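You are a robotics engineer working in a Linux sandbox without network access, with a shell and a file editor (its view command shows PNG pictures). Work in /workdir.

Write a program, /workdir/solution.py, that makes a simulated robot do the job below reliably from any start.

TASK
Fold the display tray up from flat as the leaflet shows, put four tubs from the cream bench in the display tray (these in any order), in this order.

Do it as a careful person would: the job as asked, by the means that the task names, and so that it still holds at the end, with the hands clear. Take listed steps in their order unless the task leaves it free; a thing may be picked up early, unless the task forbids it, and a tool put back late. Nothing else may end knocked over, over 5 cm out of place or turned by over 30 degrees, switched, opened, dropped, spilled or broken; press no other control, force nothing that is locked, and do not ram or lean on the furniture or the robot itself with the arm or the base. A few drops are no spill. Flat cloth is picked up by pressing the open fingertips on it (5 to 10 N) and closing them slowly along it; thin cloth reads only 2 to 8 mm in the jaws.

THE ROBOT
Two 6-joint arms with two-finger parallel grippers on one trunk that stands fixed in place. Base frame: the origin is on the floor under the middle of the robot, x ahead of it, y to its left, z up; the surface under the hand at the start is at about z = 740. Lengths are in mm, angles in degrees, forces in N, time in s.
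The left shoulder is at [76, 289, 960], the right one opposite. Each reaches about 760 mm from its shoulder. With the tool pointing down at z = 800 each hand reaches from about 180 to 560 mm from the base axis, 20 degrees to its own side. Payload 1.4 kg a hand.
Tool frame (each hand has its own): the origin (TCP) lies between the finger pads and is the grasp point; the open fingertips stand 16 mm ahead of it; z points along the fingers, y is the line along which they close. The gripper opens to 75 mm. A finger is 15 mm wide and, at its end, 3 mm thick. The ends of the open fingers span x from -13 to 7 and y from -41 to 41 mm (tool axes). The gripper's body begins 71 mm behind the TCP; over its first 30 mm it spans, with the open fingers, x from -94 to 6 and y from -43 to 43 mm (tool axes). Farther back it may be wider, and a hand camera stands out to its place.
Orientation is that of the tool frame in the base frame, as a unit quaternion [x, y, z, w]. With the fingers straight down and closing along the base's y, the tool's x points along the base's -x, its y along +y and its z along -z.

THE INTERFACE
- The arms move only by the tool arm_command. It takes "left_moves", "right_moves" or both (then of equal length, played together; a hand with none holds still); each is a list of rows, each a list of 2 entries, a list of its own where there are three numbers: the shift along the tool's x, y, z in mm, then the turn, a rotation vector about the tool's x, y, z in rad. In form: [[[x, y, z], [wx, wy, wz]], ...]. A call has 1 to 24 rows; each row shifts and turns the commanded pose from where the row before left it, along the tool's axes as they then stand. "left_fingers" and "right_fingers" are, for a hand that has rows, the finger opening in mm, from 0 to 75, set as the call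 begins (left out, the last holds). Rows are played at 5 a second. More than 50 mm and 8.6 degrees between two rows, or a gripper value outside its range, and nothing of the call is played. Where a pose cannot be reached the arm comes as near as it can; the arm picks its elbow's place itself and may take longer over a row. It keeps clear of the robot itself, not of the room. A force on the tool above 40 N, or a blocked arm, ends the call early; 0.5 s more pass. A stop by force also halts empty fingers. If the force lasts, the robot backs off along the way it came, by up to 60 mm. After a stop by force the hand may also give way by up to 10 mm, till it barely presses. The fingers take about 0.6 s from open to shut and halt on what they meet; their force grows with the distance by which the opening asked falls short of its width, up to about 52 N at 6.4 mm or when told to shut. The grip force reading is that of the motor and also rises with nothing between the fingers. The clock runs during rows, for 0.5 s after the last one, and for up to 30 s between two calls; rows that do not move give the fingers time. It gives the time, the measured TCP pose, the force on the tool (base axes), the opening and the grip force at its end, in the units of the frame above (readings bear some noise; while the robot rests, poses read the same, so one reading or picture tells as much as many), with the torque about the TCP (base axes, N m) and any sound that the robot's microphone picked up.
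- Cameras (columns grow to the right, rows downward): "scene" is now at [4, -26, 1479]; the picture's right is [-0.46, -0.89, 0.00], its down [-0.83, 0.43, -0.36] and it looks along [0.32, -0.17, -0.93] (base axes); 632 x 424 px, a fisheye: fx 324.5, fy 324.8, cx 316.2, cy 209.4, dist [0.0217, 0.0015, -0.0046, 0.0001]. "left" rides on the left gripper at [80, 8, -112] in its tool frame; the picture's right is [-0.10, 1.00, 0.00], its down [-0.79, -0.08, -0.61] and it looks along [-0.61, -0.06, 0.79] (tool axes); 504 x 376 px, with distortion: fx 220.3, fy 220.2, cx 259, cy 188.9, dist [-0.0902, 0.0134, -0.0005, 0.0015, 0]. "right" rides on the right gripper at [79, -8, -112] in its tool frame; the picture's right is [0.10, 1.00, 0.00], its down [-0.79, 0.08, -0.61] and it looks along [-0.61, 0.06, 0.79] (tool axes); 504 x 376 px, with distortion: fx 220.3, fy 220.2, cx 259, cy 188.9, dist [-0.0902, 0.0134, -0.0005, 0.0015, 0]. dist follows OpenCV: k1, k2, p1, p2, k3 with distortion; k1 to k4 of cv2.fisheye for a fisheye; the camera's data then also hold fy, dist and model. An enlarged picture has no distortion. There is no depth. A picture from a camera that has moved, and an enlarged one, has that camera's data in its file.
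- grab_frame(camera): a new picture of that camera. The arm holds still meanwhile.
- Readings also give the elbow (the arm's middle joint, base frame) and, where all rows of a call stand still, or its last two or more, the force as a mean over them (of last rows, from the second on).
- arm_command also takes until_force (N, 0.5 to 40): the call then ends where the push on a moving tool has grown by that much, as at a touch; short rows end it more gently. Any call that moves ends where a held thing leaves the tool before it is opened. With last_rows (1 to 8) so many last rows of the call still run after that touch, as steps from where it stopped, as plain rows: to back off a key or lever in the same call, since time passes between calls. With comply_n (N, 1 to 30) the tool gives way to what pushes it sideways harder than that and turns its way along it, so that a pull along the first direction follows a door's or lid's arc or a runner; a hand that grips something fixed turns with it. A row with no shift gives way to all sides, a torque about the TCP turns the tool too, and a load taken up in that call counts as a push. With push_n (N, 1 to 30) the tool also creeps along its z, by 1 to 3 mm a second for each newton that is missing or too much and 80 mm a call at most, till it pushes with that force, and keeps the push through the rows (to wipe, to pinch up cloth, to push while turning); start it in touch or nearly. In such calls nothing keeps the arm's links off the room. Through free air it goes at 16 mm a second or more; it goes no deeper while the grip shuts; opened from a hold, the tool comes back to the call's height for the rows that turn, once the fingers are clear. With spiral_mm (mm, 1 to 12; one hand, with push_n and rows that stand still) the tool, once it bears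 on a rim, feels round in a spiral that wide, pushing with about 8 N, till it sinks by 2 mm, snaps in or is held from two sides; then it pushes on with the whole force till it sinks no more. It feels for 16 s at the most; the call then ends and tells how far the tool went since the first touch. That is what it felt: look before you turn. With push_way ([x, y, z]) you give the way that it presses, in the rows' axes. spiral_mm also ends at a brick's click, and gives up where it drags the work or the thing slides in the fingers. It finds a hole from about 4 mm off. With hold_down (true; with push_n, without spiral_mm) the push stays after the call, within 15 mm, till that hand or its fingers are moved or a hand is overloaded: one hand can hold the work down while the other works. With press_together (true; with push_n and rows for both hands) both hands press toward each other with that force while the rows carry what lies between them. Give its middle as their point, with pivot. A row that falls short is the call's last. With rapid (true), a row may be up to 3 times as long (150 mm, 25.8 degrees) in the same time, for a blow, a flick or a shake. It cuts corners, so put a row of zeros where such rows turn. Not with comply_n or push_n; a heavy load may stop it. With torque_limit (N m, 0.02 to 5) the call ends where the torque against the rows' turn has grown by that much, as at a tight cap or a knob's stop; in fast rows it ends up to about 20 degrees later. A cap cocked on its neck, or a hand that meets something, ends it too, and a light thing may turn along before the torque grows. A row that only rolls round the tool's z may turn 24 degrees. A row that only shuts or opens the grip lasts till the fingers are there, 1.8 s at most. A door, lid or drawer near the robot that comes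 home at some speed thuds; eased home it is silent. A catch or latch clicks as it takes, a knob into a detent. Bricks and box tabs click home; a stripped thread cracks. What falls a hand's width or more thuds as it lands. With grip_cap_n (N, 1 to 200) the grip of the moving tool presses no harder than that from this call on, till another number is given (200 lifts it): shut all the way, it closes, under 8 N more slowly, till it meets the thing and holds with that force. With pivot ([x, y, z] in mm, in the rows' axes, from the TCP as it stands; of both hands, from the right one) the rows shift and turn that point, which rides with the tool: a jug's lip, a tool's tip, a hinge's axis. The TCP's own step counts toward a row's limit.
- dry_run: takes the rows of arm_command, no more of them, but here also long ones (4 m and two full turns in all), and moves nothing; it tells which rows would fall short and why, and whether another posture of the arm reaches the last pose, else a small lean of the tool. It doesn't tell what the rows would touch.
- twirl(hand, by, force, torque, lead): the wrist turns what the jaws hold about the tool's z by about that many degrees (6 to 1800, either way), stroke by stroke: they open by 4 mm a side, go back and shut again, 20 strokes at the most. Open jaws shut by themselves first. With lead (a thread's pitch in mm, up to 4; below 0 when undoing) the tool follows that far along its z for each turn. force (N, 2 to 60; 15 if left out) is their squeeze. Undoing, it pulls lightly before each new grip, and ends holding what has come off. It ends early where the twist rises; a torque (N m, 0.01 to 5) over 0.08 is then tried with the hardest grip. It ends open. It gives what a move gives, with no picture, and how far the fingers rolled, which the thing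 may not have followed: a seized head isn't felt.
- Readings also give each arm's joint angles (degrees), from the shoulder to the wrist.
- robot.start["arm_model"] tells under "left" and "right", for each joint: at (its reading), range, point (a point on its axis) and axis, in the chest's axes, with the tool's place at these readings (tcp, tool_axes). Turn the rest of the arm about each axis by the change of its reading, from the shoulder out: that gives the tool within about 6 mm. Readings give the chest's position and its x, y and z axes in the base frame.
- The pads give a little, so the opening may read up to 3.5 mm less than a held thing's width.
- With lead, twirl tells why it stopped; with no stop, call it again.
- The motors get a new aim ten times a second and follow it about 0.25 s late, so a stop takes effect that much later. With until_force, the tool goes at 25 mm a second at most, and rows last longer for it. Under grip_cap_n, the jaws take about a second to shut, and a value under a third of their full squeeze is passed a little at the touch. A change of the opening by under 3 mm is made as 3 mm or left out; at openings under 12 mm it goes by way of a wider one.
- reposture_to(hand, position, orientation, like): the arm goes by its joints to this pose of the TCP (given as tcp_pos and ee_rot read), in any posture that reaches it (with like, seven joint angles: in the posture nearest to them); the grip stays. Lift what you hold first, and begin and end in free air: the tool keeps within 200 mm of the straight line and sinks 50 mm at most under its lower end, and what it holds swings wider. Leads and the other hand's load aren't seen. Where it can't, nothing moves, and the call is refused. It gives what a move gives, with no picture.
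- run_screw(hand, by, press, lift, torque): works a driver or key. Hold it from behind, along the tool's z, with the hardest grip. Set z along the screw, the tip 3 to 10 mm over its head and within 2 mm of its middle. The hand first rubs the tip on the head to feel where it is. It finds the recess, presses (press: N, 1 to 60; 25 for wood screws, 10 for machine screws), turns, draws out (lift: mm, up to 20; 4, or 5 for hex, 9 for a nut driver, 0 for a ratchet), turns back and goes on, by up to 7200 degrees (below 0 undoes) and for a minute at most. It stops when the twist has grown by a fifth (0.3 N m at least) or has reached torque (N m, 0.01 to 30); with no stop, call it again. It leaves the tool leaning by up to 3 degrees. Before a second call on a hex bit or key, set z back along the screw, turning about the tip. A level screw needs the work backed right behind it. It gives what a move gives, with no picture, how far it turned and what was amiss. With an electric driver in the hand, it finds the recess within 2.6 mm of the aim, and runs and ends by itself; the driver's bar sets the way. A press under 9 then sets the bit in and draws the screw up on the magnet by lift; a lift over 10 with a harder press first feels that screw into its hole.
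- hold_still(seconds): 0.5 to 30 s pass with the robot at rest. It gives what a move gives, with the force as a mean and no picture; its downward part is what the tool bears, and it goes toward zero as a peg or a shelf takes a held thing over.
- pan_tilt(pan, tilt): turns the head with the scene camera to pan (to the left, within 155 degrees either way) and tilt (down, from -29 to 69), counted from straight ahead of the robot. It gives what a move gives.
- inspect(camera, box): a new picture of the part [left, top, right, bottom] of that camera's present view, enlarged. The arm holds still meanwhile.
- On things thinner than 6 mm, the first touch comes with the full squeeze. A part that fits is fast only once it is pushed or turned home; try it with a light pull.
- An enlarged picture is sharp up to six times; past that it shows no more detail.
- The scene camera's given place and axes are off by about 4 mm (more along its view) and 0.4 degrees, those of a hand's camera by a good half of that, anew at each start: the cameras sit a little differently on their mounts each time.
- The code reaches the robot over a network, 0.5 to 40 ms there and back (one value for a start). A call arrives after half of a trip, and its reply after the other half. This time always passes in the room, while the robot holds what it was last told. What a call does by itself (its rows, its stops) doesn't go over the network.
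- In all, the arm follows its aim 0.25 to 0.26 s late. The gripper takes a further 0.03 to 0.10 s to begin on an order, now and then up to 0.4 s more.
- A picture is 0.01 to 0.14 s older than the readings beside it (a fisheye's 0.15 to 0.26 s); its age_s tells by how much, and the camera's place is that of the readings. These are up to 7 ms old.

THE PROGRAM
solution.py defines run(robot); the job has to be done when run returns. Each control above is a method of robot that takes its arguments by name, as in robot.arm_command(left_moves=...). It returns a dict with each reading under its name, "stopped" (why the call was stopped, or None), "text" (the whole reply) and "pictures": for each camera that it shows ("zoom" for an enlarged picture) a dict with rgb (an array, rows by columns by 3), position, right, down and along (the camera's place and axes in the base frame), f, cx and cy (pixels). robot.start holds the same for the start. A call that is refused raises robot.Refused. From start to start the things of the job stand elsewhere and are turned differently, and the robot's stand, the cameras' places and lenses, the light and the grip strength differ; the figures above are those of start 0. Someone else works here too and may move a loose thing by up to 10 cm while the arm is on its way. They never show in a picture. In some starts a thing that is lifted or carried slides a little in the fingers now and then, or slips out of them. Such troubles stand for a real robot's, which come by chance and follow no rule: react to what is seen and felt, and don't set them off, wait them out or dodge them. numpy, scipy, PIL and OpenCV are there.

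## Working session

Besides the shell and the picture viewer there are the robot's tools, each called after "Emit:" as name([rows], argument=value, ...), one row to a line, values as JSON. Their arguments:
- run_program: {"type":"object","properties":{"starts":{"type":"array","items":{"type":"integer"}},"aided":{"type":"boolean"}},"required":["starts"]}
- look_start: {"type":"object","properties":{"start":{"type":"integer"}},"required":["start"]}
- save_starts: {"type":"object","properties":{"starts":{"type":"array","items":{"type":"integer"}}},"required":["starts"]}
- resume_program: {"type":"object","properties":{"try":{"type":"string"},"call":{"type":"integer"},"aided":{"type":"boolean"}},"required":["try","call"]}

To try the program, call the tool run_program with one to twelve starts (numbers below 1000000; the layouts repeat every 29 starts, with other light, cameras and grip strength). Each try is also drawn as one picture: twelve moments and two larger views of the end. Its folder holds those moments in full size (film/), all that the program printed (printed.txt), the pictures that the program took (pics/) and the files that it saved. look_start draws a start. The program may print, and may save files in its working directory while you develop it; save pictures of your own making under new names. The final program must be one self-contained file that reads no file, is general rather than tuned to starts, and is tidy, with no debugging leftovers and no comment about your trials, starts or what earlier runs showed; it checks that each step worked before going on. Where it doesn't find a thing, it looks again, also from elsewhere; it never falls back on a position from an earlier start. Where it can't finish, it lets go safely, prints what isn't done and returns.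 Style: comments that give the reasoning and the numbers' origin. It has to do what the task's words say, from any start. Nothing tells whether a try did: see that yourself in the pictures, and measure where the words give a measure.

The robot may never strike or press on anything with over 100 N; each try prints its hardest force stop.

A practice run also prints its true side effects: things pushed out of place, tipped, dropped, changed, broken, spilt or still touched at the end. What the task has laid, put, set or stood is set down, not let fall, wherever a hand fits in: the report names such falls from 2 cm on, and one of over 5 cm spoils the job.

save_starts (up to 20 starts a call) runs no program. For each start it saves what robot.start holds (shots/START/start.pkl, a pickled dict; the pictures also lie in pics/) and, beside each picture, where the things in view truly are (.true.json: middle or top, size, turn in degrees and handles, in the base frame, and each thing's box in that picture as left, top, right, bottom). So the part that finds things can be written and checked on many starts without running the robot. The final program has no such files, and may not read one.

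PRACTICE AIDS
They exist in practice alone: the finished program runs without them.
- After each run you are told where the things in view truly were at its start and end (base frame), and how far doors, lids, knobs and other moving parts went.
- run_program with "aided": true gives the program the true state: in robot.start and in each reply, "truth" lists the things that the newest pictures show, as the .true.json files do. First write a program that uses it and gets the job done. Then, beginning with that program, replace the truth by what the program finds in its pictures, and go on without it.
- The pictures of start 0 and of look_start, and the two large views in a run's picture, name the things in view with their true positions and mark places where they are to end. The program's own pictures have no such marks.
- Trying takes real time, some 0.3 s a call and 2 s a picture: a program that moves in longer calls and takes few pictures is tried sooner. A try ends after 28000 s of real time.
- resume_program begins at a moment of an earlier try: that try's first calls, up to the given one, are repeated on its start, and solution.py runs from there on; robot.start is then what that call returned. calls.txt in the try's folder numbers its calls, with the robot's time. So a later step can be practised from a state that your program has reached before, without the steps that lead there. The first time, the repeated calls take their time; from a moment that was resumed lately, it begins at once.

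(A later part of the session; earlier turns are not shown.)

```bash
cd /workdir && cat dev/lib0.py dev/cam.py dev/kin.py dev/est.py
```

```text
import cv2, numpy as np, pickle, time
from scipy.spatial.transform import Rotation as Rot
np.set_printoptions(precision=1,suppress=True,linewidth=160)
def rv(v): return Rot.from_rotvec(np.asarray(v,float)).as_matrix()
def Rz(d): return rv([0,0,np.radians(d)])
def Ry(d): return rv([0,np.radians(d),0])
def Rx(d): return rv([np.radians(d),0,0])
DOWN=np.diag([-1.,1,-1])
def logR(R): return Rot.from_matrix(R).as_rotvec()
def project(pic,P):
    """Base-frame points to pixels, for the pinhole, radial and fisheye cameras."""
    d=np.asarray(P,float)-pic['position']
    z=np.maximum(d@pic['along'],1e-3);x=d@pic['right']/z;y=d@pic['down']/z
    m=pic.get('model');r2=x*x+y*y
    if m=='fisheye':
        k=pic['dist'];r=np.sqrt(r2)+1e-12;t=np.arctan(r);t2=t*t
        s=t*(1+t2*(k[0]+t2*(k[1]+t2*(k[2]+t2*k[3]))))/r;x,y=x*s,y*s
    elif m=='radial':
        k1,k2,p1,p2,k3=pic['dist'];s=1+r2*(k1+r2*(k2+r2*k3))
        x,y=x*s+2*p1*x*y+p2*(r2+2*x*x),y*s+p1*(r2+2*y*y)+2*p2*x*y
    return np.stack([x*pic['f']+pic['cx'],y*pic.get('fy',pic['f'])+pic['cy']],-1)
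def topview(pic,z,x0,x1,y0,y1,s):
    X,Y=np.meshgrid(np.arange(x1,x0,-s),np.arange(y1,y0,-s),indexing='ij')
    uv=project(pic,np.stack([X,Y,0*X+z],-1)).astype('f4')
    return cv2.remap(pic['rgb'],uv[...,0],uv[...,1],cv2.INTER_LINEAR)
def unit(v): v=np.asarray(v,float);return v/np.linalg.norm(v)
class Kin:
    """Six-joint chain from robot.start['arm_model'] (the third listed joint is fixed)."""
    IDX=[0,1,3,4,5,6]
    def __init__(s,m,chest):
        s.q0=np.radians(np.array(m['at'])[s.IDX]); s.lim=np.radians(np.array(m['range'])[s.IDX])
        s.pt=np.array(m['point'],float)[s.IDX]+chest
        s.ax=np.array(m['axis'],float)[s.IDX]; s.ax/=np.linalg.norm(s.ax,axis=1)[:,None]
        s.p0=np.array(m['tcp'],float)+chest
        U,_,V=np.linalg.svd(np.array(m['tool_axes'],float).T); s.R0=U@V
    def chain(s,q):
        R=np.eye(3);t=np.zeros(3);pts=[];axs=[]
        for a,p,d in zip(s.ax,s.pt,q-s.q0):
            pw=R@p+t; pts.append(pw); axs.append(R@a)
            R=R@cv2.Rodrigues(a*d)[0]; t=pw-R@p
        return R@s.p0+t,R@s.R0,np.array(pts),np.array(axs)
    def fk(s,q): return s.chain(q)[:2]
    def jac(s,q):
        p,R,pts,axs=s.chain(q)
        return p,R,np.vstack([np.cross(axs,p-pts).T,axs.T])
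    def ik(s,p,R,q=None):
        q=(s.q0 if q is None else q).copy();W=np.array([1,1,1,200,200,200.])
        for i in range(60):
            pc,Rc,J=s.jac(q); e=np.r_[p-pc,cv2.Rodrigues(R@Rc.T)[0].ravel()]*W
            if np.abs(e).max()<.02: break
            J=J*W[:,None]; d=np.linalg.solve(J.T@J+25*np.eye(6),J.T@e)
            q=q+d*min(1,.4/np.abs(d).max())
        return q,np.abs(e).max()
    def margin(s,q): return np.degrees(np.minimum(q-s.lim[:,0],s.lim[:,1]-q))
    def prep(s):
        s.b=s.pt[0,:2]; n=s.ax[1]
        A=np.c_[s.ax[4],-s.ax[5]]; t=np.linalg.lstsq(A,s.pt[5]-s.pt[4],rcond=None)[0]
        W=s.pt[4]+t[0]*s.ax[4]; s.w=s.R0.T@(W-s.p0)
        u=np.cross(n,[0,0,1.]); s.az0=np.arctan2(u[1],u[0])
        f=lambda P: complex((P[:2]-s.b)@u[:2],P[2])
        s.P2=f(s.pt[1]); s.l1=f(s.pt[2])-s.P2; s.l2=f(s.pt[3])-f(s.pt[2]); s.l3=f(W)-f(s.pt[3])
        s.z0=complex(s.R0[:,2]@u,s.R0[2,2]); return s
    def solve(s,p,R):
        """Closed-form elbow-up joint angles, or None beyond the reach."""
        W=p+R@s.w; d=W[:2]-s.b; az=np.arctan2(d[1],d[0]); u=np.array([np.cos(az),np.sin(az),0])
        wrap=lambda a:(a+np.pi)%(2*np.pi)-np.pi
        turn=complex(R[:,2]@u,R[2,2])/s.z0; turn/=abs(turn)
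        P4=complex(np.hypot(*d),W[2])-s.l3*turn-s.P2
        a,b,c=abs(s.l1),abs(s.l2),abs(P4)
        if c>=a+b-1e-6 or c<20: return None
        l1=a*np.exp(1j*(np.angle(P4)+np.arccos((a*a+c*c-b*b)/(2*a*c))))
        t1,t2,t3=-np.angle(l1/s.l1),-np.angle((P4-l1)/s.l2),-np.angle(turn)
        M=Rz(np.degrees(az-s.az0))@cv2.Rodrigues(s.ax[1]*t3)[0]
        def about(k,v,w): return np.arctan2(k@np.cross(v,w),v@w-(k@v)*(k@w))
        E=M.T@R; d5=about(s.ax[4],s.R0[:,2],E[:,2])
        d6=about(s.ax[5],s.R0[:,0],cv2.Rodrigues(-s.ax[4]*d5)[0]@E[:,0])
        q=s.q0+[wrap(az-s.az0)*s.ax[0,2],t1,t2-t1,t3-t2,d5,d6]
        mid=s.lim.mean(1); return mid+wrap(q-mid)
    def slack(s,p,R):
        q=s.solve(p,R)
        return -99 if q is None else min(s.margin(q).min(),(np.linalg.norm((p+R@s.w)[:2]-s.b)-205)/3)
from scipy.ndimage import map_coordinates
TH=3.0
def _panels():
    out={'base':(None,None,None,[(-88.3,-81.5),(88.3,-81.5),(88.3,81.5),(-88.3,81.5)])}
    for w,sy in(('N',-1),('F',1)):
        out[w]=('base',(0,81.5*sy,TH/2),(sy,0,0),[(x,y*sy) for x,y in[(-85.3,81.5),(85.3,81.5),(85.3,129.5),(-85.3,129.5)]])
        for e,sx in(('L',-1),('R',1)):
            out[w+e]=(w,(85*sx,0,TH/2),(0,-sx,0),[(x*sx,y*sy) for x,y in[(85,84),(158,84),(162.2,88),(162.2,112),(137,124.2),(85,127.6)]])
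    for e,sx in(('L',-1),('R',1)):
        for n,par,x0,x1,y0,y1 in((e,'base',88.3,136.3,82.8,82.8),(e+'t',e,136.3,143.1,78.6,78.6),(e+'i',e+'t',143.1,189,78.6,76.1)):
            out[n]=(par,(x0*sx,0,TH/2),(0,-sx,0),[(x0*sx,-y0),(x1*sx,-y1),(x1*sx,y1),(x0*sx,y0)])
    return out
PANELS=_panels();HINGES=[n for n in PANELS if n!='base']
def panel_frames(ang):
    F={'base':(np.eye(3),np.zeros(3))}
    for n,a in zip(HINGES,ang):
        par,piv,ax,_=PANELS[n];R,t=F[par];M=cv2.Rodrigues(np.array(ax,float)*a)[0]
        F[n]=(R@M,R@(piv-M@piv)+t)
    return F
def _samples(step=5):
    S={}
    for n,(_,_,_,poly) in PANELS.items():
        P=[];T=[];poly=np.array(poly,float)
        for a,b in zip(poly,np.roll(poly,-1,0)):
            L=np.linalg.norm(b-a);k=int(L/step)
            for u in (np.arange(k)+.5)/max(k,1):
                p=a+(b-a)*u
                if abs(p[0])>188 and 24<abs(p[1])<62: continue
                P.append([*p,0]);T.append([*(b-a)/L,0])
        S[n]=(np.array(P),np.array(T))
    return S
SAMPLES=_samples()
def tray_points(t):
    "edge samples (lower face, upper face, tangent) in the base frame for the tray state t = x, y, yaw, angles"
    Q=Rz(np.degrees(t[2]));c=np.array([t[0],t[1],740.]);lo=[];hi=[];tn=[]
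    for n,(R,o) in panel_frames(t[3:]).items():
        P,T=SAMPLES[n];R=Q@R;p=P@R.T+Q@o+c;lo.append(p);hi.append(p+R[:,2]*TH);tn.append(T@R.T)
    return lo,hi,tn
def tealness(rgb):
    f=cv2.GaussianBlur(rgb.astype('f4'),(0,0),.7)
    return ((f[...,1]+f[...,2])/2-f[...,0])/(f.sum(-1)+30)
def moved(pic,x):
    o=dict(pic);R=cv2.Rodrigues(np.array(x[3:],float))[0];o['position']=pic['position']+x[:3]
    for k in('right','down','along'):o[k]=R@pic[k]
    return o
def in_view(pic,P):
    d=P-pic['position'];return d@pic['along']>.5*np.linalg.norm(d,axis=1)
def tray_mask(pic,lo,hi):
    mask=np.zeros(pic['rgb'].shape[:2],'u1')
    for a,b in zip(lo,hi):
        P=np.vstack([a,b]);P=P[in_view(pic,P)]
        if len(P)>2: cv2.fillConvexPoly(mask,cv2.convexHull(np.round(project(pic,P)*8).astype('i4')),1,shift=3)
    return mask
def silhouette(pic,t):
    lo,hi,tn=tray_points(t);mask=tray_mask(pic,lo,hi);lo,hi,tn=map(np.vstack,(lo,hi,tn))
    a,b=project(pic,lo),project(pic,hi);d=project(pic,lo+tn)-a;L=np.linalg.norm(d,axis=1);n=np.c_[d[:,1],-d[:,0]]/(L[:,None]+1e-9)
    good=in_view(pic,lo)&(L>.25*pic['f']/np.linalg.norm(lo-pic['position'],axis=1));I=[];U=[];N=[];UV=[]
    for s in(1,-1):
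        up=((b-a)*n).sum(1)*s>0;uv=np.where(up[:,None],b,a);ok=good.copy()
        for k in(2,5):
            q=uv+s*k*n;ok&=map_coordinates(mask,[q[:,1],q[:,0]],order=0,cval=1)==0
        I.append(np.flatnonzero(ok));U.append(up[ok]);N.append(s*n[ok]);UV.append(uv[ok])
    return np.concatenate(I),np.concatenate(U),np.vstack(UV),np.vstack(N)
def find_edges(red,teal,uv,n,rad):
    s=np.arange(-rad-4,rad+4.01,.5);S=uv[:,None]+s[None,:,None]*n[:,None]
    r,tl=(map_coordinates(im,[S[...,1],S[...,0]],order=1,cval=np.nan) for im in(red,teal))
    d=np.nan_to_num(r[:,10:-6]-r[:,6:-10]);ok=(tl[:,:-16]>.07)&(tl[:,16:]<.04)&(r[:,16:]>r[:,:-16]+25)
    sc=np.where(ok,d,0)*(1-.5*np.abs(s[8:-8])/rad);j=sc.argmax(1).clip(1,d.shape[1]-2);i=np.arange(len(j))
    a,b,c=d[i,j-1],d[i,j],d[i,j+1];off=s[8:-8][j]+.5*np.clip(.5*(a-c)/np.minimum(a-2*b+c,-1e-6),-1,1)
    return uv+n*off[:,None],sc[i,j]>10
def gravity(k,q):
    p,R,pts,axs=k.chain(q)
    M=[(1.4,(pts[1]+pts[2])/2,1),(1.0,(pts[2]+pts[3])/2,2),(.45,(pts[3]+pts[4])/2,3),(.4,p+R@[-44,0,-160],4),(.7,p+R@[-35,0,-95],5)]
    return np.array([sum(m*np.cross(c-pts[j],[0,0,-9.81e-3])@axs[j] for m,c,l in M if l>=j) for j in range(6)])
def shift_to(d):
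    "maps a small motion (shift, turn) of one point of a body to that of the point d away"
    T=np.eye(6);T[:3,3:]=np.cross(d,np.eye(3)).T*-1;return T
class Est:
    ARM={'left':slice(0,24),'right':slice(24,48)};SCENE=slice(48,54);TRAY=slice(54,69);SLIP=slice(69,75)
    def __init__(s,K):
        r=np.radians;s.K=K
        arm=np.r_[r([1,2,2,2.5,1,2.5]),r([.01,.15,.15,.5,.5,.3]),[2,2,2],r([.4,.4,.4]),[1.5,1.5,3],r([.25]*3)]
        s.x=np.zeros(75);s.P=np.diag(np.r_[arm,arm,[3,3,5],r([.4]*3),[50,50,.3],[1e-4]*12,np.ones(6)]**2)
    def arm_map(s,h,p,R):
        k=s.K[h];q=k.solve(p,R)
        if q is None:q=k.ik(p,R)[0]
        J=k.jac(q)[2];A=np.zeros((6,75));A[:,s.ARM[h]][:,:18]=np.c_[J,J*gravity(k,q),shift_to(p-k.pt[0])];return A
    def true(s,h,p,R):
        e=s.arm_map(h,p,R)@s.x;return p+e[:3],rv(e[3:])@R
    def aim(s,h,p,R):
        a,B=p,R
        for _ in range(2):
            e=s.arm_map(h,a,B)@s.x;a,B=p-e[:3],rv(-e[3:])@R
        return a,B
    def cam_map(s,pic,h=None,pose=None):
        if h is None:
            A=np.zeros((6,75));A[:,s.SCENE]=np.eye(6)
        else:
            p,R=pose;A=s.arm_map(h,p,R);A[:,s.SLIP]=np.eye(6);A=shift_to(pic['position']-p)@A
            C=np.c_[pic['right'],pic['down'],pic['along']] if 0 else R@MOUNT[h]
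            A[:,s.ARM[h]][:,18:]=np.kron(np.eye(2),C)
        return A
    def reset(s,idx,sd,val=None):
        idx=np.arange(75)[idx];s.P[idx,:]=0;s.P[:,idx]=0;s.P[idx,idx]=np.square(sd)
        if val is not None:s.x[idx]=val
    def update(s,pic,h=None,pose=None,rads=(24,24,12,6,3,3),slip=1):
        A=s.cam_map(pic,h,pose);s.reset(s.SLIP,np.r_[[.6]*3,np.radians([.25]*3)]*slip,0)
        M=np.vstack([A,np.eye(75)[s.TRAY]]);z0=M@s.x;C=M@s.P@M.T;Ci=np.linalg.inv(C);z=z0.copy()
        red=cv2.GaussianBlur(pic['rgb'][...,0].astype('f4'),(0,0),.6);teal=tealness(pic['rgb'])
        free=np.flatnonzero(np.sqrt(np.diag(C))>2e-4);px=pic['f']/220 if h else pic['f']/900
        for rad in rads:
            cam=moved(pic,z[:6]);I,U,uv,n=silhouette(cam,z[6:])
            if len(I)<10:return None
            e,ok=find_edges(red,teal,uv,n,max(rad*px,3));total=len(I);I,U,e,n=I[ok],U[ok],e[ok],n[ok]
            if len(I)<10:return None
            def pts(t):
                lo,hi,_=tray_points(t);return np.where(U[:,None],np.vstack(hi)[I],np.vstack(lo)[I])
            res=lambda z,P:((project(moved(pic,z[:6]),P)-e)*n).sum(1)
            P=pts(z[6:]);r=res(z,P);J=np.zeros((len(r),21))
            for j in free:
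                d=np.zeros(21);d[j]=1e-4;J[:,j]=(res(z+d,P if j<6 else pts((z+d)[6:]))-r)/1e-4
            sc=max(rad/6,.6)*px;dz=np.zeros(21)
            for _ in range(5):
                w=1/(1+((r+J@dz)/sc)**2)/sc**2/3;H=(J.T*w)@J
                dz=-np.linalg.solve(H+Ci,(J.T*w)@r+Ci@(z-z0))
            z=z+dz;r=r+J@dz
        G=s.P@M.T@Ci;s.x=s.x+G@(z-z0);s.P=s.P-G@(C-np.linalg.inv(H+Ci))@G.T;s.P=(s.P+s.P.T)/2
        s.dbg=(e,r/px,moved(pic,z[:6]))
        return int((abs(r)<px).sum()),total
MOUNT={h:np.c_[unit([-.1*g,.995,0]),unit([-.786,-.08*g,-.613]),unit([-.61,-.063*g,.79])] for h,g in(('left',1),('right',-1))}
```

```bash
cd /workdir && cat dev/core.py
```

```text
HANDS=('left','right');SIDE={'left':1,'right':-1}
def toolR(z,y):
    z=unit(z);y=np.asarray(y,float);y=unit(y-z*(y@z));return np.c_[np.cross(y,z),y,z]
def angle(A,B): return np.degrees(np.linalg.norm(logR(A.T@B)))
STIFF=np.array([250,300,220,22,15,10.])
FRICTION=np.radians([.08,.28,.2,.6,.6,.7])
TIP=np.array([6.,1.2,16.])
def find_tips(pic,guess):
    "the two fingertips (dark on a lighter ground) near their expected pixels"
    g=cv2.GaussianBlur(pic['rgb'][...,1].astype('f4'),(0,0),.8);k=pic['f']/150;out=[]
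    for u,v in guess:
        x0,y0=max(int(u-9*k),0),max(int(v-9*k),0);roi=g[y0:int(v+14*k),x0:int(u+9*k)]
        bg=np.percentile(roi[:int(3*k)],20);fg=np.percentile(roi[-int(4*k):],15)
        if bg<fg+35:return None
        n,lab,st,_=cv2.connectedComponentsWithStats((roi<(bg+fg)/2).astype('u1'))
        j=1+st[1:,4].argmax();ys,xs=np.nonzero(lab==j);top=ys.min()
        if top<2:return None
        band=ys<top+1.5*k;out.append([x0+xs[band].mean(),y0+top-.5])
    return np.array(out)
class Bot:
    def __init__(s,robot,model=None):
        s.r=robot;s.last=robot.start;m=model or robot.start['arm_model'];s.model=m
        s.K={h:Kin(m[h],np.array([0,0,960.])).prep() for h in HANDS};s.E=Est(s.K)
        s.cmd={h:s.meas(h) for h in HANDS};s.ims=[]
    def meas(s,h): return np.array(s.last[h+'_tcp_pos'],float),Rot.from_quat(s.last[h+'_ee_rot']).as_matrix()
    def force(s,h): return np.array(s.last[h+'_ft_force'],float)
    def width(s,h): return s.last[h+'_gripper_width']
    def rows(s,paths,**kw):
        "plays poses, one a row, each led by the joints' friction in the way they are moving"
        rows={}
        if not hasattr(s,'sent'):s.sent=dict(s.cmd);s.lead={h:np.zeros(6) for h in HANDS}
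        for h,L in paths.items():
            k=s.K[h];c,Rc=s.sent[h];rows[h]=[];q0=k.solve(*s.cmd[h])
            for p,R in L:
                s.cmd[h]=(np.array(p,float),R);q=k.solve(p,R)
                if q is not None and q0 is not None:
                    s.lead[h]=np.clip(s.lead[h]+2*(q-q0),-FRICTION,FRICTION);p,R=k.fk(q+s.lead[h])
                rows[h].append([(Rc.T@(p-c)).tolist(),logR(Rc.T@R).tolist()]);c,Rc,q0=np.array(p,float),R,q
            s.sent[h]=(c,Rc)
        n=max(map(len,rows.values()))
        for h in rows: rows[h]+=[[[0,0,0],[0,0,0]]]*(n-len(rows[h]))
        for i in range(0,n,24):
            s.last=s.r.arm_command(**{h+'_moves':rows[h][i:i+24] for h in rows},**kw)
            if s.last['stopped'] or 'out of reach' in s.last['text']:
                log('!!',s.last['stopped'],[l for l in s.last['text'].split('\n') if 'reach' in l])
                for h in rows:s.cmd[h]=s.sent[h]=s.meas(h);s.lead[h]=np.zeros(6)
                raise RuntimeError('stopped')
        return True
    def line(s,h,poses,step=30,rstep=5.5):
        out=[];c,Rc=s.cmd[h]
        for p,R in poses:
            n=max(1,int(np.ceil(max(np.linalg.norm(p-c)/step,angle(Rc,R)/rstep))));w=logR(Rc.T@R)
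            out+=[(c+(p-c)*i/n,Rc@rv(w*i/n)) for i in range(1,n+1)];c,Rc=p,R
        return out
    def order(s,h,p,R,F=None,at=(0,0,16)):
        "the command that brings the hand to the true pose p, R while it pushes with F at the tool point at"
        p,R=s.E.aim(h,p,R);k=s.K[h];q=k.solve(p,R)
        if F is None or q is None:return p,R
        J=k.jac(q)[2];F=np.array(F,float)
        return k.fk(q+J.T@np.r_[F,np.cross(R@at,F)]/1000/STIFF)
    def go(s,step=30,rstep=5.5,hold=0,**kw):
        "straight moves through true poses; a hand takes one pose or a list"
        paths={}
        for h in HANDS:
            L=kw.pop(h,None)
            if L is None:continue
            L=[s.order(h,*t) for t in (L if isinstance(L,list) else [L])]
            for t in L:
                if s.K[h].slack(*t)<0: log('SLACK',h,round(s.K[h].slack(*t),1))
            paths[h]=s.line(h,L,step,rstep);paths[h]+=paths[h][-1:]*hold
        return s.rows(paths,**kw)
    def stay(s,h,n=1,**kw): return s.rows({h:[s.cmd[h]]*n},**kw)
    def swing(s,**kw):
        "joint-space moves to true poses"
        paths={}
        for h in HANDS:
            t=kw.pop(h,None)
            if t is None:continue
            t=s.E.aim(h,np.array(t[0],float),t[1]);k=s.K[h];q0=k.solve(*s.cmd[h]);q1=k.solve(*t)
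            assert q1 is not None,(h,'far');assert k.margin(q1).min()>0,(h,np.degrees(q1))
            P=[k.fk(q0+(q1-q0)*u) for u in np.linspace(0,1,11)]
            n=max(1,*[int(np.ceil(10*max(np.linalg.norm(a[0]-b[0])/38,angle(a[1],b[1])/6))) for a,b in zip(P,P[1:])])
            paths[h]=[k.fk(q0+(q1-q0)*i/n) for i in range(1,n)]+[t]
        return s.rows(paths,**kw)
    def frame(s):
        t=s.E.x[Est.TRAY];s.c=np.array([t[0],t[1],740.]);s.Q=Rz(np.degrees(t[2]))
    def T(s,*v): return s.c+s.Q@np.array(v,float)
    def tip(s,P,R,y=0,x=0):
        R=s.Q@R;return s.T(*P)-R@[x,y,16],R
    def where(s,h,y=0,x=0):
        p,R=s.E.true(h,*s.meas(h));return s.Q.T@(p+R@[x,y,16]-s.c)
    def look(s,h,**kw):
        r=s.r.grab_frame(camera=h);pic=r['pictures'][h];res=s.E.update(pic,h,s.meas(h),**kw);s.frame()
        log('look',h,res,s.c[:2],round(np.degrees(s.E.x[56]),1),np.degrees(s.E.x[57:69]).round().astype(int) if s.E.x[57:69].any() else '');return res
    def hand_cam(s,h):
        p,R=s.meas(h);C=R@MOUNT[h]
        return dict(position=p+R@[79.5,8*SIDE[h],-112],right=C[:,0],down=C[:,1],along=C[:,2],f=220.3,cx=259,cy=188.9)
    def zoom(s,c,P,half):
        pic=s.scene if c=='scene' else s.hand_cam(c)
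        W,H=(632,424) if c=='scene' else (504,376)
        u,v=project(pic,P);h=np.clip(half*pic['f']/np.linalg.norm(P-pic['position']),20,H/2-1)
        u=np.clip(u,h,W-h);v=np.clip(v,h,H-h)
        s.seen=s.r.inspect(camera=c,box=[int(u-h),int(v-h),int(u+h),int(v+h)]);return s.seen['pictures']['zoom']
    def see_tips(s,h):
        p,R=s.meas(h);w=s.width(h)/2;pic=s.zoom(h,p+R@[6,0,16],54);E=s.E
        P=np.array([p+R@(TIP*[1,g,1]+[0,g*w,0]) for g in(1,-1)]);idx=np.arange(75)[E.ARM[h]][18:];C=np.kron(np.eye(2),R@MOUNT[h])
        f=lambda m:project(moved(pic,C@m),P).ravel()
        m=E.x[idx];uv=find_tips(pic,f(m).reshape(2,2))
        if uv is None:log('no tips');return False
        J=np.zeros((4,75));J[:,idx]=np.array([(f(m+d)-f(m))/1e-4 for d in np.eye(6)*1e-4]).T
        G=E.P@J.T@np.linalg.inv(J@E.P@J.T+np.eye(4)*(.12*pic['f']/150)**2);E.x=E.x+G@(uv.ravel()-f(m));E.P=E.P-G@J@E.P
        log('tips',h,uv.ravel()-f(m),uv.ravel()-f(E.x[idx]),E.x[idx[:3]]);s.frame();return True
    def find_flat(s):
        s.scene=s.r.grab_frame(camera='scene')['pictures']['scene']
        top=topview(s.scene,742,100,900,-550,550,2);m=(tealness(top)>.1).astype('u1')
        n,lab,st,_=cv2.connectedComponentsWithStats(cv2.morphologyEx(m,cv2.MORPH_CLOSE,np.ones((3,3))));j=1+st[1:,4].argmax()
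        P=np.array([900,550])-2.*np.argwhere(lab==j);c=P.mean(0);v=np.linalg.eigh(np.cov(P.T))[1][:,1];v=v*-np.sign(v[1])
        s.E.reset(slice(54,57),[15,15,.1],[*c,np.arctan2(v[1],v[0])]);s.frame()
        res=s.E.update(s.zoom('scene',s.c,235),rads=(16,12,6,3,3));s.frame();log('flat',len(P)*4,res,s.c,np.degrees(s.E.x[56]))
    def calibrate(s):
        s.last=s.r.pan_tilt(pan=0,tilt=60)
        s.park={h:(np.array([230,430*SIDE[h],980.]),DOWN) for h in HANDS}
        s.swing(**s.park,left_fingers=75,right_fingers=75);s.find_flat()
        for h in HANDS:
            g=SIDE[h]
            for i,(dx,dy,z,yaw,tx,ty) in enumerate([(-70,60,150,0,0,0),(-30,90,110,-70,-20,0),(-100,60,100,-50,0,-25),(0,30,110,45,-20,-10)]):
                P=s.c+[dx,dy*g,z];R=Rx(tx*g)@Ry(ty)@Rz(yaw*g)@DOWN
                while s.K[h].slack(P,R)<4:P=P+10*unit([*(np.array([250,200*g])-P[:2]),0])
                s.swing(**{h:(P,R)});s.stay(h)
                if i==0:s.see_tips(h)
                s.look(h)
            s.swing(**{h:(P+[-40,200*g,90],DOWN)})
    # development aids
    def show(s,h,tag='',y=0):
        p,R=s.meas(h);c,Rc=s.cmd[h]
        extra=[l for l in s.last['text'].split('\n') if not l.startswith(('t:','left_','right_','chest','head','left joints','right joints'))]
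        log(tag,h[0],'tip',s.where(h,y),'err',s.Q.T@(p-c),'F',s.Q.T@s.force(h),'w',s.width(h),s.last['stopped'] or '',extra or '')
    def snap(s,tag,P,cams=('scene',),half=90):
        tr={}
        for c in cams:
            pic=s.zoom(c,P,half if c!='scene' else max(half,130));tr.update({t['name']:t for t in s.seen.get('truth',[])})
            im=cv2.resize(pic['rgb'],(360,360),interpolation=cv2.INTER_AREA)[...,::-1]
            im=((im/255.)**.8*255).astype('u1').copy();cv2.putText(im,tag,(4,18),0,.6,(0,0,255),2);s.ims.append(im)
        I=s.ims+[s.ims[0]*0]*(-len(s.ims)%4)
        cv2.imwrite('mont.png',np.vstack([np.hstack(I[i:i+4]) for i in range(0,len(I),4)]))
        t=tr.get('display tray')
        log('SNAP',tag,t and (t['centre'],t['yaw'],t['tilt']),{k[13:]:t['now'] for k,t in tr.items() if abs(t.get('now',0))>.6})
        return tr
    def save(s,name):
        pickle.dump({k:v for k,v in s.__dict__.items() if k not in('r','K','E','ims','seen','last')}|{'_x':s.E.x,'_P':s.E.P},open(name+'.state','wb'));log('SAVE',name,'call',s.r.n)
class Count:
    def __init__(s,r,n=0):s.r=r;s.start=r.start;s.n=n;s.Refused=r.Refused
    def __getattr__(s,k):
        f=getattr(s.r,k)
        def g(**kw):s.n+=1;return f(**kw)
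        return g
def restore(robot,blob,n):
    import base64,zlib
    d=pickle.loads(zlib.decompress(base64.b64decode(blob)));b=Bot.__new__(Bot);b.r=Count(robot,n);b.ims=[]
    b.K={h:Kin(d['model'][h],np.array([0,0,960.])).prep() for h in HANDS};b.E=Est(b.K);b.E.x=d.pop('_x');b.E.P=d.pop('_P');b.__dict__.update(d)
    b.last=robot.start
    if 'left_tcp_pos' not in b.last:b.last=b.r.hold_still(seconds=.5)
    return b
LOG=open('log.txt','w')
def log(*a): print(*a,file=LOG,flush=True)
```

```bash
cd /workdir && cat dev/steps.py dev/tubs.py; cat dev/e15.py
```

```text
class Side:
    "the tray seen from one of its four sides: U points outward through that side, V along it away from the robot, Z up"
    def __init__(s,b,h):
        s.b=b;s.h=h;s.o=HANDS[h=='left'];s.g=SIDE[h]
        s.k=max(([1,0,0],[-1,0,0],[0,1,0],[0,-1,0]),key=lambda a:(b.Q@a)[1]*s.g)
    @property
    def M(s):
        u=s.b.Q@s.k;return np.c_[u,np.cross(u,[0,0,1])*s.g,[0,0,1]]
    def P(s,*v): return s.b.c+s.M@v
    def R(s,lean,back=0,yaw=0):
        "fingers closing along U, camera toward the robot; the hand leans outward by lean and toward the robot by back"
        A=Rz(yaw)@Ry(lean)@Rx(back);return toolR(s.M@-A[:,2],s.M@A[:,0]*s.g)
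    def pose(s,P,R,off=0,F=None,x=0):
        "off: the tool point lies this far outward of the middle between the fingertips"
        at=np.array([x,off*s.g,16.]);return (s.P(*P)-R@at,R)+(() if F is None else (s.M@F,at))
    def where(s,h,off=0,x=0):
        p,R=s.b.E.true(h,*s.b.meas(h));return s.M.T@(p+R@[x,off*s.g,16]-s.b.c)
    def show(s,h,tag,off=0):
        b=s.b;p,R=b.meas(h);z=s.M.T@b.E.true(h,p,R)[1][:,2]
        log(tag,h[0],'tip',s.where(h,off),'lean',np.degrees(np.arcsin([-z[0],z[1]])),'err',s.M.T@(p-b.cmd[h][0]),'F',s.M.T@b.force(h),'w',b.width(h),b.last[h+'_grip_force'],b.last.get('sound') or '')
def cs(a): return np.array([np.cos(np.radians(a)),0,np.sin(np.radians(a))])
def holder(S,push=0): return S.pose([-10,0,4],S.R(-25),0,[push,0,-22])
def hold(S):
    b=S.b;R=S.R(-25)
    b.swing(**{S.o:S.pose([-10,0,90],R),S.h:S.pose([150,0,110],S.R(5)),S.o+'_fingers':0})
    b.go(**{S.o:S.pose([-10,0,12],R)})
    b.go(**{S.o:[S.pose([-10,0,4],R,0,[0,0,-2]),holder(S)]},step=6);S.show(S.o,'hold')
def unhold(S):
    b=S.b;R=S.R(-25)
    b.go(**{S.o:S.pose([-10,0,8],R)},step=8);b.go(**{S.o:S.pose([-20,0,100],R)})
def lift(S,hinge,length,fn,ft,to):
    b,h=S.b,S.h;w=60;R=S.R(5);W=lambda P,F=None:S.pose(P,R,w/2,F);edge=hinge+length
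    b.go(**{h:[W([edge+5,0,70]),W([edge+5,0,12])],h+'_fingers':w})
    b.go(**{h:W([edge+3,0,1],[0,0,-5])},step=5);S.show(h,'down',w/2);z0=S.where(h,w/2)[2]
    b.go(**{h:W([edge-1.5,0,z0],[-max(fn,10),0,-7]),S.o:holder(S,fn/2)},step=5);S.show(h,'push',w/2);U0=S.where(h,w/2)[0]
    b.go(**{h:[W([U0-length,0,z0]+length*cs(a),-fn*cs(a)+min(a/12,1)*ft*cs(a+90)) for a in range(0,to+1,5)]},step=8);S.show(h,'up',w/2)
    ok=b.last[h+'_grip_force'];b.snap('up',S.P(hinge+20,0,30),(h,),70)
    b.go(**{h:W([U0-length,0,z0]+(length+18)*cs(to-10)),S.o:holder(S)},step=12)
    return z0
def wall(S,peak=145):
    b,h=S.b,S.h;z0=lift(S,81.5,48,13,6,65);R=S.R(30);V=S.P(90,0,25);H=np.array([81.5,0,z0])
    b.go(**{h:S.pose([125,0,75],S.R(15))});b.stay(h,**{h+'_fingers':0})
    b.go(**{h:[S.pose([145,0,55],R),S.pose([138,0,10],R)]})
    def at(a,f):
        edge=48*cs(a)-15*cs(60)+6*cs(-30);face=35*cs(a)+4*cs(a-90);u=np.clip((a-55)/25,0,1)
        return S.pose(H+edge*(1-u)+face*u,R,0,f*cs(a+90))
    b.go(**{h:[at(25,0)]+[at(a,5.5) for a in np.linspace(30,peak,12)]},step=8);S.show(h,'over');b.snap('over',V,(h,),90)
    b.go(**{h:[at(a,0) for a in np.linspace(peak,80,8)]+[S.pose([115,0,80],R)]},step=12)
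def ear(S,v,peak=150):
    "v: +1 for the far ear, -1 for the near one"
    b,h=S.b,S.h;z=15;V=S.P(70,85*v,25);back=20 if v>0 else 0;lead=15 if v>0 else 28
    def at(a,z=z,d=0,f=0):
        c,s_=np.cos(np.radians(a)),np.sin(np.radians(a));l=np.interp(a,[0,90,150],[52,54,47])
        return S.pose([np.interp(a,[0,90,150],[90,85,78])-l*s_+d,v*(85+l*c+lead),z],S.R(np.interp(a,[0,90,150],[20,12,8]),back),0,f*np.array([-c,-v*s_,0]))
    b.go(**{h:[at(0,85,30),at(0,z,20)]})
    b.go(**{h:[at(a,f=1.5) for a in np.linspace(0,peak,16)]},step=12);S.show(h,'ear')
    b.go(**{h:[at(peak-20),at(peak-30,50),at(peak-30,95)]},step=15)
def nudge(S):
    b,h=S.b,S.h;R=S.R(25)
    b.go(**{h:[S.pose([125,0,90],R),S.pose([120,0,30],R)]});b.go(**{h:S.pose([86,0,30],R,0,[-4,0,0])},step=8);b.snap('nudge',S.P(60,0,25),(h,),110)
    b.go(**{h:[S.pose([112,0,32],R),S.pose([135,0,100],R)]},step=15);b.snap('rest',S.P(60,0,25),(h,),110)
def swivel(b,c1,turn):
    S=Side(b,'right');h=S.h;c0=b.c.copy()
    def path(p,R): return [(c0+(np.r_[c1,BENCH]-c0)*u+Rz(turn*u)@(p-c0),Rz(turn*u)@R) for u in np.linspace(0,1,21)]
    for lean,back,V in((10,20,-40),(8,25,-45),(5,30,-48),(2,35,-50),(0,42,-50)):
        p,R=S.pose(np.array([81.5,V,1.5])+24*cs(78),S.R(lean,back));L=path(p,R)
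        if min(b.K[h].slack(*b.E.aim(h,t[0]+[8,0,0],t[1])) for t in L+[(L[-1][0]-55*L[-1][1][:,2],L[-1][1])])>3:break
    log('swivel',lean,back)
    b.swing(**{h:(p-75*R[:,2],R),h+'_fingers':44});b.go(**{h:(p,R)},step=15);b.stay(h,**{h+'_fingers':0},grip_cap_n=20);S.show(h,'grip')
    p,R=b.E.true(h,*b.meas(h));p=p+[0,0,1.5]
    L=path(p,R)
    b.go(**{h:L});b.snap('turned',b.c,('scene',),200);q,Q=b.E.true(h,*b.meas(h))
    b.stay(h,**{h+'_fingers':44},grip_cap_n=200);b.go(**{h:(L[-1][0]-55*Q[:,2],Q)},step=15)
    b.E.reset(slice(54,57),[5,5,.05],[*(q+Q@R.T@(c0-p))[:2],b.E.x[56]+logR(Q@R.T)[2]]);b.frame();log('guess',b.c,np.degrees(b.E.x[56]))
def end(S):
    b,h=S.b,S.h;z0=lift(S,88.3,100.7,6,2.5,55);V=S.P(85,0,40);H=np.array([88.3,0,z0]);R=S.R(25)
    b.go(**{h:S.pose([195,0,100],S.R(15))});b.stay(h,**{h+'_fingers':0})
    def at(a,f):
        edge=100*cs(a)-12*cs(65)+6*cs(-25);face=84*cs(a)+4*cs(a-90);u=np.clip((a-55)/25,0,1)
        return S.pose(H+edge*(1-u)+face*u,R,0,f*cs(a+90))
    b.go(**{h:[S.pose([212,0,60],R),S.pose([208,0,20],R)]});b.go(**{h:[S.pose([202,0,z0+5],R),at(10,0)]},step=8)
    b.go(**{h:[at(a,2.5) for a in np.linspace(15,90,12)]},step=12);S.show(h,'90');b.snap('90',V,(h,'scene'),100);b.save('up'+h)
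    roll(S)
def roll(S):
    b,h=S.b,S.h;w=44;V=S.P(85,0,40);F=np.array([86,0,51])
    def at(a,f): return S.pose(F+32*cs(a)+4*cs(a-90),S.R(np.interp(a,[90,180],[25,0])),-w/2,f*cs(a+90))
    for A in((125,135),(145,160,175)):
        b.go(**{h:[at(a,7) for a in A],h+'_fingers':w},step=6);S.show(h,'roll',-w/2);b.snap(str(A[-1]),V,(h,'scene'),100)
    for z in(35,16):
        b.go(**{h:S.pose([55,0,z],S.R(0),-w/2,[0,0,-8])},step=6);S.show(h,'down',-w/2);b.snap('z%d'%z,V,(h,'scene'),100)
    b.go(**{h:S.pose([84,0,16],S.R(0)),h+'_fingers':0},step=3,grip_cap_n=30,hold=4);S.show(h,'pinch');b.snap('pinch',V,(h,'scene'),100)
    b.stay(h,**{h+'_fingers':30},grip_cap_n=200);b.go(**{h:S.pose([84,0,100],S.R(0))},step=15);b.snap('rest',V,(h,'scene'),100)
TUB_R,TUB_H,BENCH=24.5,80.,740.
def orange(rgb):
    f=cv2.GaussianBlur(rgb.astype('f4'),(0,0),.6)
    return np.clip(((f[...,0]-f[...,1])/(f.sum(-1)+30)-.09)/.1,0,1)
def tub_score(pic,mask,C,margin):
    "how well an upright tub at each of the places C explains the orange in the picture"
    d=C-pic['position'][:2];az=np.arctan2(d[:,1],d[:,0])[:,None]
    def ring(r,z,angles):
        a=az+np.radians(angles);P=np.stack([C[:,:1]+r*np.cos(a),C[:,1:]+r*np.sin(a),0*a+BENCH+z],-1);uv=project(pic,P)
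        m=map_coordinates(mask,[uv[...,1],uv[...,0]],order=1,cval=.3)
        return np.where(in_view(pic,P.reshape(-1,3)).reshape(m.shape),m,.3).mean(1)
    far=np.arange(-90,91,15);near=np.arange(120,241,15)
    lid=ring(TUB_R-margin,TUB_H,far)-ring(TUB_R+margin,TUB_H,far)
    foot=ring(TUB_R-margin,14,near)-ring(TUB_R+margin,0,near)
    return .55*lid+.25*foot+.2*np.minimum(ring(TUB_R/2,TUB_H,np.arange(0,360,45)),ring(TUB_R-margin,TUB_H,near))
def grid(c,half,step):
    a=np.arange(-half,half+1e-6,step);return np.stack(np.meshgrid(a,a),-1).reshape(-1,2)+c
def find_tubs(pic,centre,half):
    mask=orange(pic['rgb']);C=grid(centre,half,4);uv=project(pic,np.c_[C,0*C[:,0]+BENCH+TUB_H])
    C=C[map_coordinates(mask,[uv[:,1],uv[:,0]],order=1)>.2];out=[]
    if not len(C):return out
    sc=tub_score(pic,mask,C,4.5)
    while sc.max()>.55:
        c=C[sc.argmax()];G=grid(c,5,.5);f=tub_score(pic,mask,G,2.5);w=np.maximum(f-f.max()+.03,0)
        out.append((w@G/w.sum(),sc.max()));sc[np.linalg.norm(C-c,axis=1)<42]=0
    return out
def scene_now(b):
    b.scene=b.r.grab_frame(camera='scene')['pictures']['scene'];return moved(b.scene,b.E.cam_map(b.scene)@b.E.x)
def hand_now(b,h):
    pic=b.r.grab_frame(camera=h)['pictures'][h];b.E.reset(Est.SLIP,[1e-3]*6,0);return moved(pic,b.E.cam_map(pic,h,b.meas(h))@b.E.x)
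def heading(v): return np.degrees(np.arctan2(v[1],v[0]))
def tub_plan(b,h,c,c1,others):
    "the most upright grip that reaches the tub at c and its new place c1, with the fingers clear of the neighbours"
    k=b.K[h];plans=[]
    def ways(c,lean,high):
        out=[];d=c-k.b
        for daz in range(-60,61,10):
            R=Rz(heading(d)+daz)@Ry(-lean)@DOWN
            if min(k.slack(*b.E.aim(h,np.r_[c+unit(d)*e,BENCH+z],R)) for e,z in((10,66),(10,high),(-10,66)))<2:continue
            gap=min([np.linalg.norm(c+g*42*R[:2,1]+x*R[:2,0]-o)-TUB_R for o in others for g in(1,-1) for x in(6,-25)]+[25])
            out.append((.1*abs(daz)+3*(25-gap),R))
        return min(out,key=lambda t:t[0],default=None)
    for lean in range(0,51,5):
        A,B=ways(c,lean,165),ways(c1,lean,165)
        if A and B:
            plans.append((lean+A[0]+B[0],A[1],B[1]))
            if A[0]+B[0]<5:break
    return min(plans,key=lambda t:t[0],default=None)
def move_tub(b,h,c,c1,others,floor=0):
    _,R,R1=tub_plan(b,h,c,c1,others);b.swing(**{h:(np.r_[c,BENCH+135],R),h+'_fingers':75});b.stay(h)
    found=find_tubs(hand_now(b,h),c,130);log('tub',c,found)
    c=min((f[0] for f in found),key=lambda f:np.linalg.norm(f-c))
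    b.go(**{h:[(np.r_[c,BENCH+110],R),(np.r_[c,BENCH+66],R)]},step=15)
    b.stay(h,3,**{h+'_fingers':0},grip_cap_n=20);q,Q=b.E.true(h,*b.meas(h));off=q-np.r_[c,BENCH];off-=R[:,1]*(off@R[:,1])
    log('pick',h,off,b.width(h),b.last[h+'_grip_force'])
    P=np.r_[c1,BENCH+floor]+R1@R.T@off
    b.go(**{h:[(np.r_[c,BENCH+110],R),(np.r_[c,BENCH+165],R)]},step=25);b.swing(**{h:(np.r_[P[:2],BENCH+165],R1)})
    b.go(**{h:(P+[0,0,12],R1)},step=25);b.go(**{h:(P,R1,[0,0,-4],(0,0,0))},step=6)
    log('put',h,b.E.true(h,*b.meas(h))[0]-P,b.width(h),b.force(h))
    b.stay(h,2,**{h+'_fingers':66},grip_cap_n=200);b.go(**{h:(np.r_[P[:2],BENCH+135],R1)},step=20)
def drag(b,c1,turn,press=12,mu=.55):
    "presses on two opposite flaps and slides the blank to c1, turning it by turn degrees"
    c0=b.c[:2].copy();Q=b.Q.copy()
    pts=[np.array([x*sx,y*sy,0.]) for x,y in((168,0),(168,30),(166,60),(140,102),(110,106),(65,110),(30,110),(0,110)) for sx in(1,-1) for sy in(1,-1)]
    arm=Q@min(pts,key=lambda p:abs(heading(Rz(turn/2)@Q@p)-90));log('arm',Q.T@arm)
    def spot(h,u): return np.r_[c0+(c1-c0)*u,BENCH]+Rz(turn*u)@arm*SIDE[h]
    def at(h,u,z,F=None):
        far=max(np.linalg.norm(spot(h,v)[:2]-b.K[h].b) for v in(0,1));R=Rx(-5*SIDE[h])@Ry(-max(0,(far-420)/5))@DOWN
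        return (spot(h,u)+[0,0,z]-R@[0,0,16],R)+(() if F is None else (F,))
    b.swing(**{h:at(h,0,70) for h in HANDS},left_fingers=0,right_fingers=0)
    b.go(**{h:at(h,0,12) for h in HANDS});b.go(**{h:at(h,0,4,[0,0,-press]) for h in HANDS},step=6)
    for h in HANDS:b.show(h,'press')
    z0={h:b.where(h)[2] for h in HANDS}
    n=int(max(abs(turn)/4,np.linalg.norm(c1-c0)/10,3))
    b.go(**{h:[at(h,u,z0[h],press*(mu*unit(spot(h,u+.01)-spot(h,u))-[0,0,1])) for u in np.linspace(0,1,n+1)] for h in HANDS},step=38)
    P={h:b.T(*b.where(h)) for h in HANDS}
    for h in HANDS:log('dragged',h,P[h]-spot(h,1),b.force(h))
    def off(h,z):
        p,R=at(h,1,z0[h]+z);return p+(P[h]-spot(h,1))*[1,1,0],R
    b.go(**{h:[off(h,0),off(h,10)] for h in HANDS},step=12);b.go(**{h:at(h,1,90) for h in HANDS})
    log('guess',(P['left']+P['right'])[:2]/2,heading(P['left']-P['right'])-heading(arm),'of',turn,'from',np.degrees(b.E.x[56]))
    b.swing(**b.park);b.find_flat()
def run(robot):
    b=restore(robot,BLOB,NCALL)
    S=Side(b,'right');h=S.o
    b.swing(**{h:S.pose([-15,-44,90],S.R(-35)),h+'_fingers':0});b.swing(right=S.pose([60,0,130],S.R(25)))
    for L in(35,40,45,50):
        R=S.R(-L);b.go(**{h:[S.pose([-15,-44,45],R)]});b.go(**{h:[S.pose([-15,-44,4],R,0,[0,0,-2]),S.pose([-15,-44,4],R,0,[0,0,-10])]},step=8);S.show(h,'L%d'%L);b.snap('L%d'%L,S.P(-60,0,40),('scene','right'),100)
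        b.go(**{h:[S.pose([-15,-44,45],R)]},step=12)
```

```bash
cd /workdir && ls runs runs/036_start3 runs/036_start3/film pics start0/pics; cat runs/036_start3/log.txt | cut -c1-260
```

```text
pics:

runs:
003_start5
004_start5
005_start5
006_start24
007_start24
008_start24
009_start24
010_start24
010_start27
011_start24
012_start24
013_start24
014_start24
015_start24
016_start24
017_start24
018_start24
018_start8
019_start3
020_start3
021_start3
022_start3
023_start3
024_start3
025_start3
026_start10
026_start3
027_start3
028_start3
029_start3
030_start3
031_start3
032_start3
033_start3
034_start3
035_start3
036_start3
037_start3

runs/036_start3:
calls.txt
film
film.png
log.txt
mont.png
pics
printed.txt
solution.py
upright.state

runs/036_start3/film:
00_283s.png
01_283s.png
02_300s.png
03_300s.png
04_300s.png
05_300s.png
06_316s.png
07_316s.png
08_316s.png
09_316s.png
10_316s.png
11_316s.png

start0/pics:
000_left.json
000_left.png
000_right.json
000_right.png
000_scene.json
000_scene.png
down r tip [194.3  -1.6   1. ] lean [ 5.2 -0.3] err [ 2.2 -1.7  3.5] F [ 1.4 -2.9 12.8] w 60.1 0.2 
push r tip [187.9  -2.1   1.5] lean [ 4.7 -0.3] err [28.7 -3.7 -0.5] F [10.  -1.5 11.2] w 60.9 3.9 
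up r tip [143.2  -2.4  82.5] lean [ 5.8 -0.3] err [14.4 -3.4 -0.7] F [ 6.5 -4.7  1.6] w 60.5 1.6 
SNAP up ([432.0, -3.0, 741.0], -90.0, 0) {'right inner wall': 10.1, 'right wall top': 11.4, 'right outer wall': 43.7, 'front wall': 70.4, 'right front ear': 78.0, 'right back ear': 81.6, 'left front ear': 76.2, 'back wall': 74.8, 'left back ear': 79.5}
90 r tip [91.2 -1.2 87.3] lean [25.7 -0.3] err [ 4.9 -1.1 -0.4] F [ 3.5 -5.   0.4] w 0.0 39.7 
SNAP 90 ([432.0, -3.0, 741.0], -90.0, 0) {'right inner wall': 6.3, 'right wall top': 7.4, 'right outer wall': 82.7, 'right back ear': 87.3, 'right front ear': 86.6, 'front wall': 68.2, 'left front ear': 76.2, 'back wall': 73.5, 'left back ear': 79.5}
SAVE upright call 203
roll r tip [54.3 -0.6 81.7] lean [16. -0.] err [-2.4 -0.9  5.4] F [ 2.8 -4.3  5.2] w 44.2 0.6 
SNAP 135 ([432.0, -3.0, 741.0], -90.0, 0) {'right inner wall': 12.9, 'right wall top': 25.6, 'right outer wall': 97.3, 'right back ear': 117.6, 'right front ear': 108.9, 'front wall': 67.7, 'left front ear': 76.2, 'back wall': 71.9, 'left back ear': 79.5}
roll r tip [45.1 -1.2 61.7] lean [ 4.6 -0.3] err [-10.7  -1.1   8.8] F [ 1.4 -2.1 12.1] w 44.4 1.6 
SNAP 175 ([432.0, -3.0, 741.0], -90.0, 0) {'right inner wall': 13.0, 'right wall top': 57.1, 'right outer wall': 97.7, 'right back ear': 123.5, 'right front ear': 123.7, 'front wall': 73.9, 'left front ear': 76.2, 'back wall': 74.0, 'left back ear': 79.5}
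down r tip [45.7 -4.9 49. ] lean [ 3.5 -1.8] err [-12.6  -4.1  19.6] F [ 3.4 -1.1 33.4] w 44.0 0.0 
SNAP z35 ([432.0, -3.0, 741.0], -90.0, 0) {'right wall top': 62.3, 'right inner wall': 14.7, 'right outer wall': 97.1, 'right back ear': 126.6, 'right front ear': 126.8, 'front wall': 77.0, 'left front ear': 76.2, 'back wall': 77.1, 'left back ear': 79.5}
!! stopped in row 3 (right hand): the force on the tool passed its limit at 46 N (the readings are from after the stop); the commanded pose is now the measured one []
```

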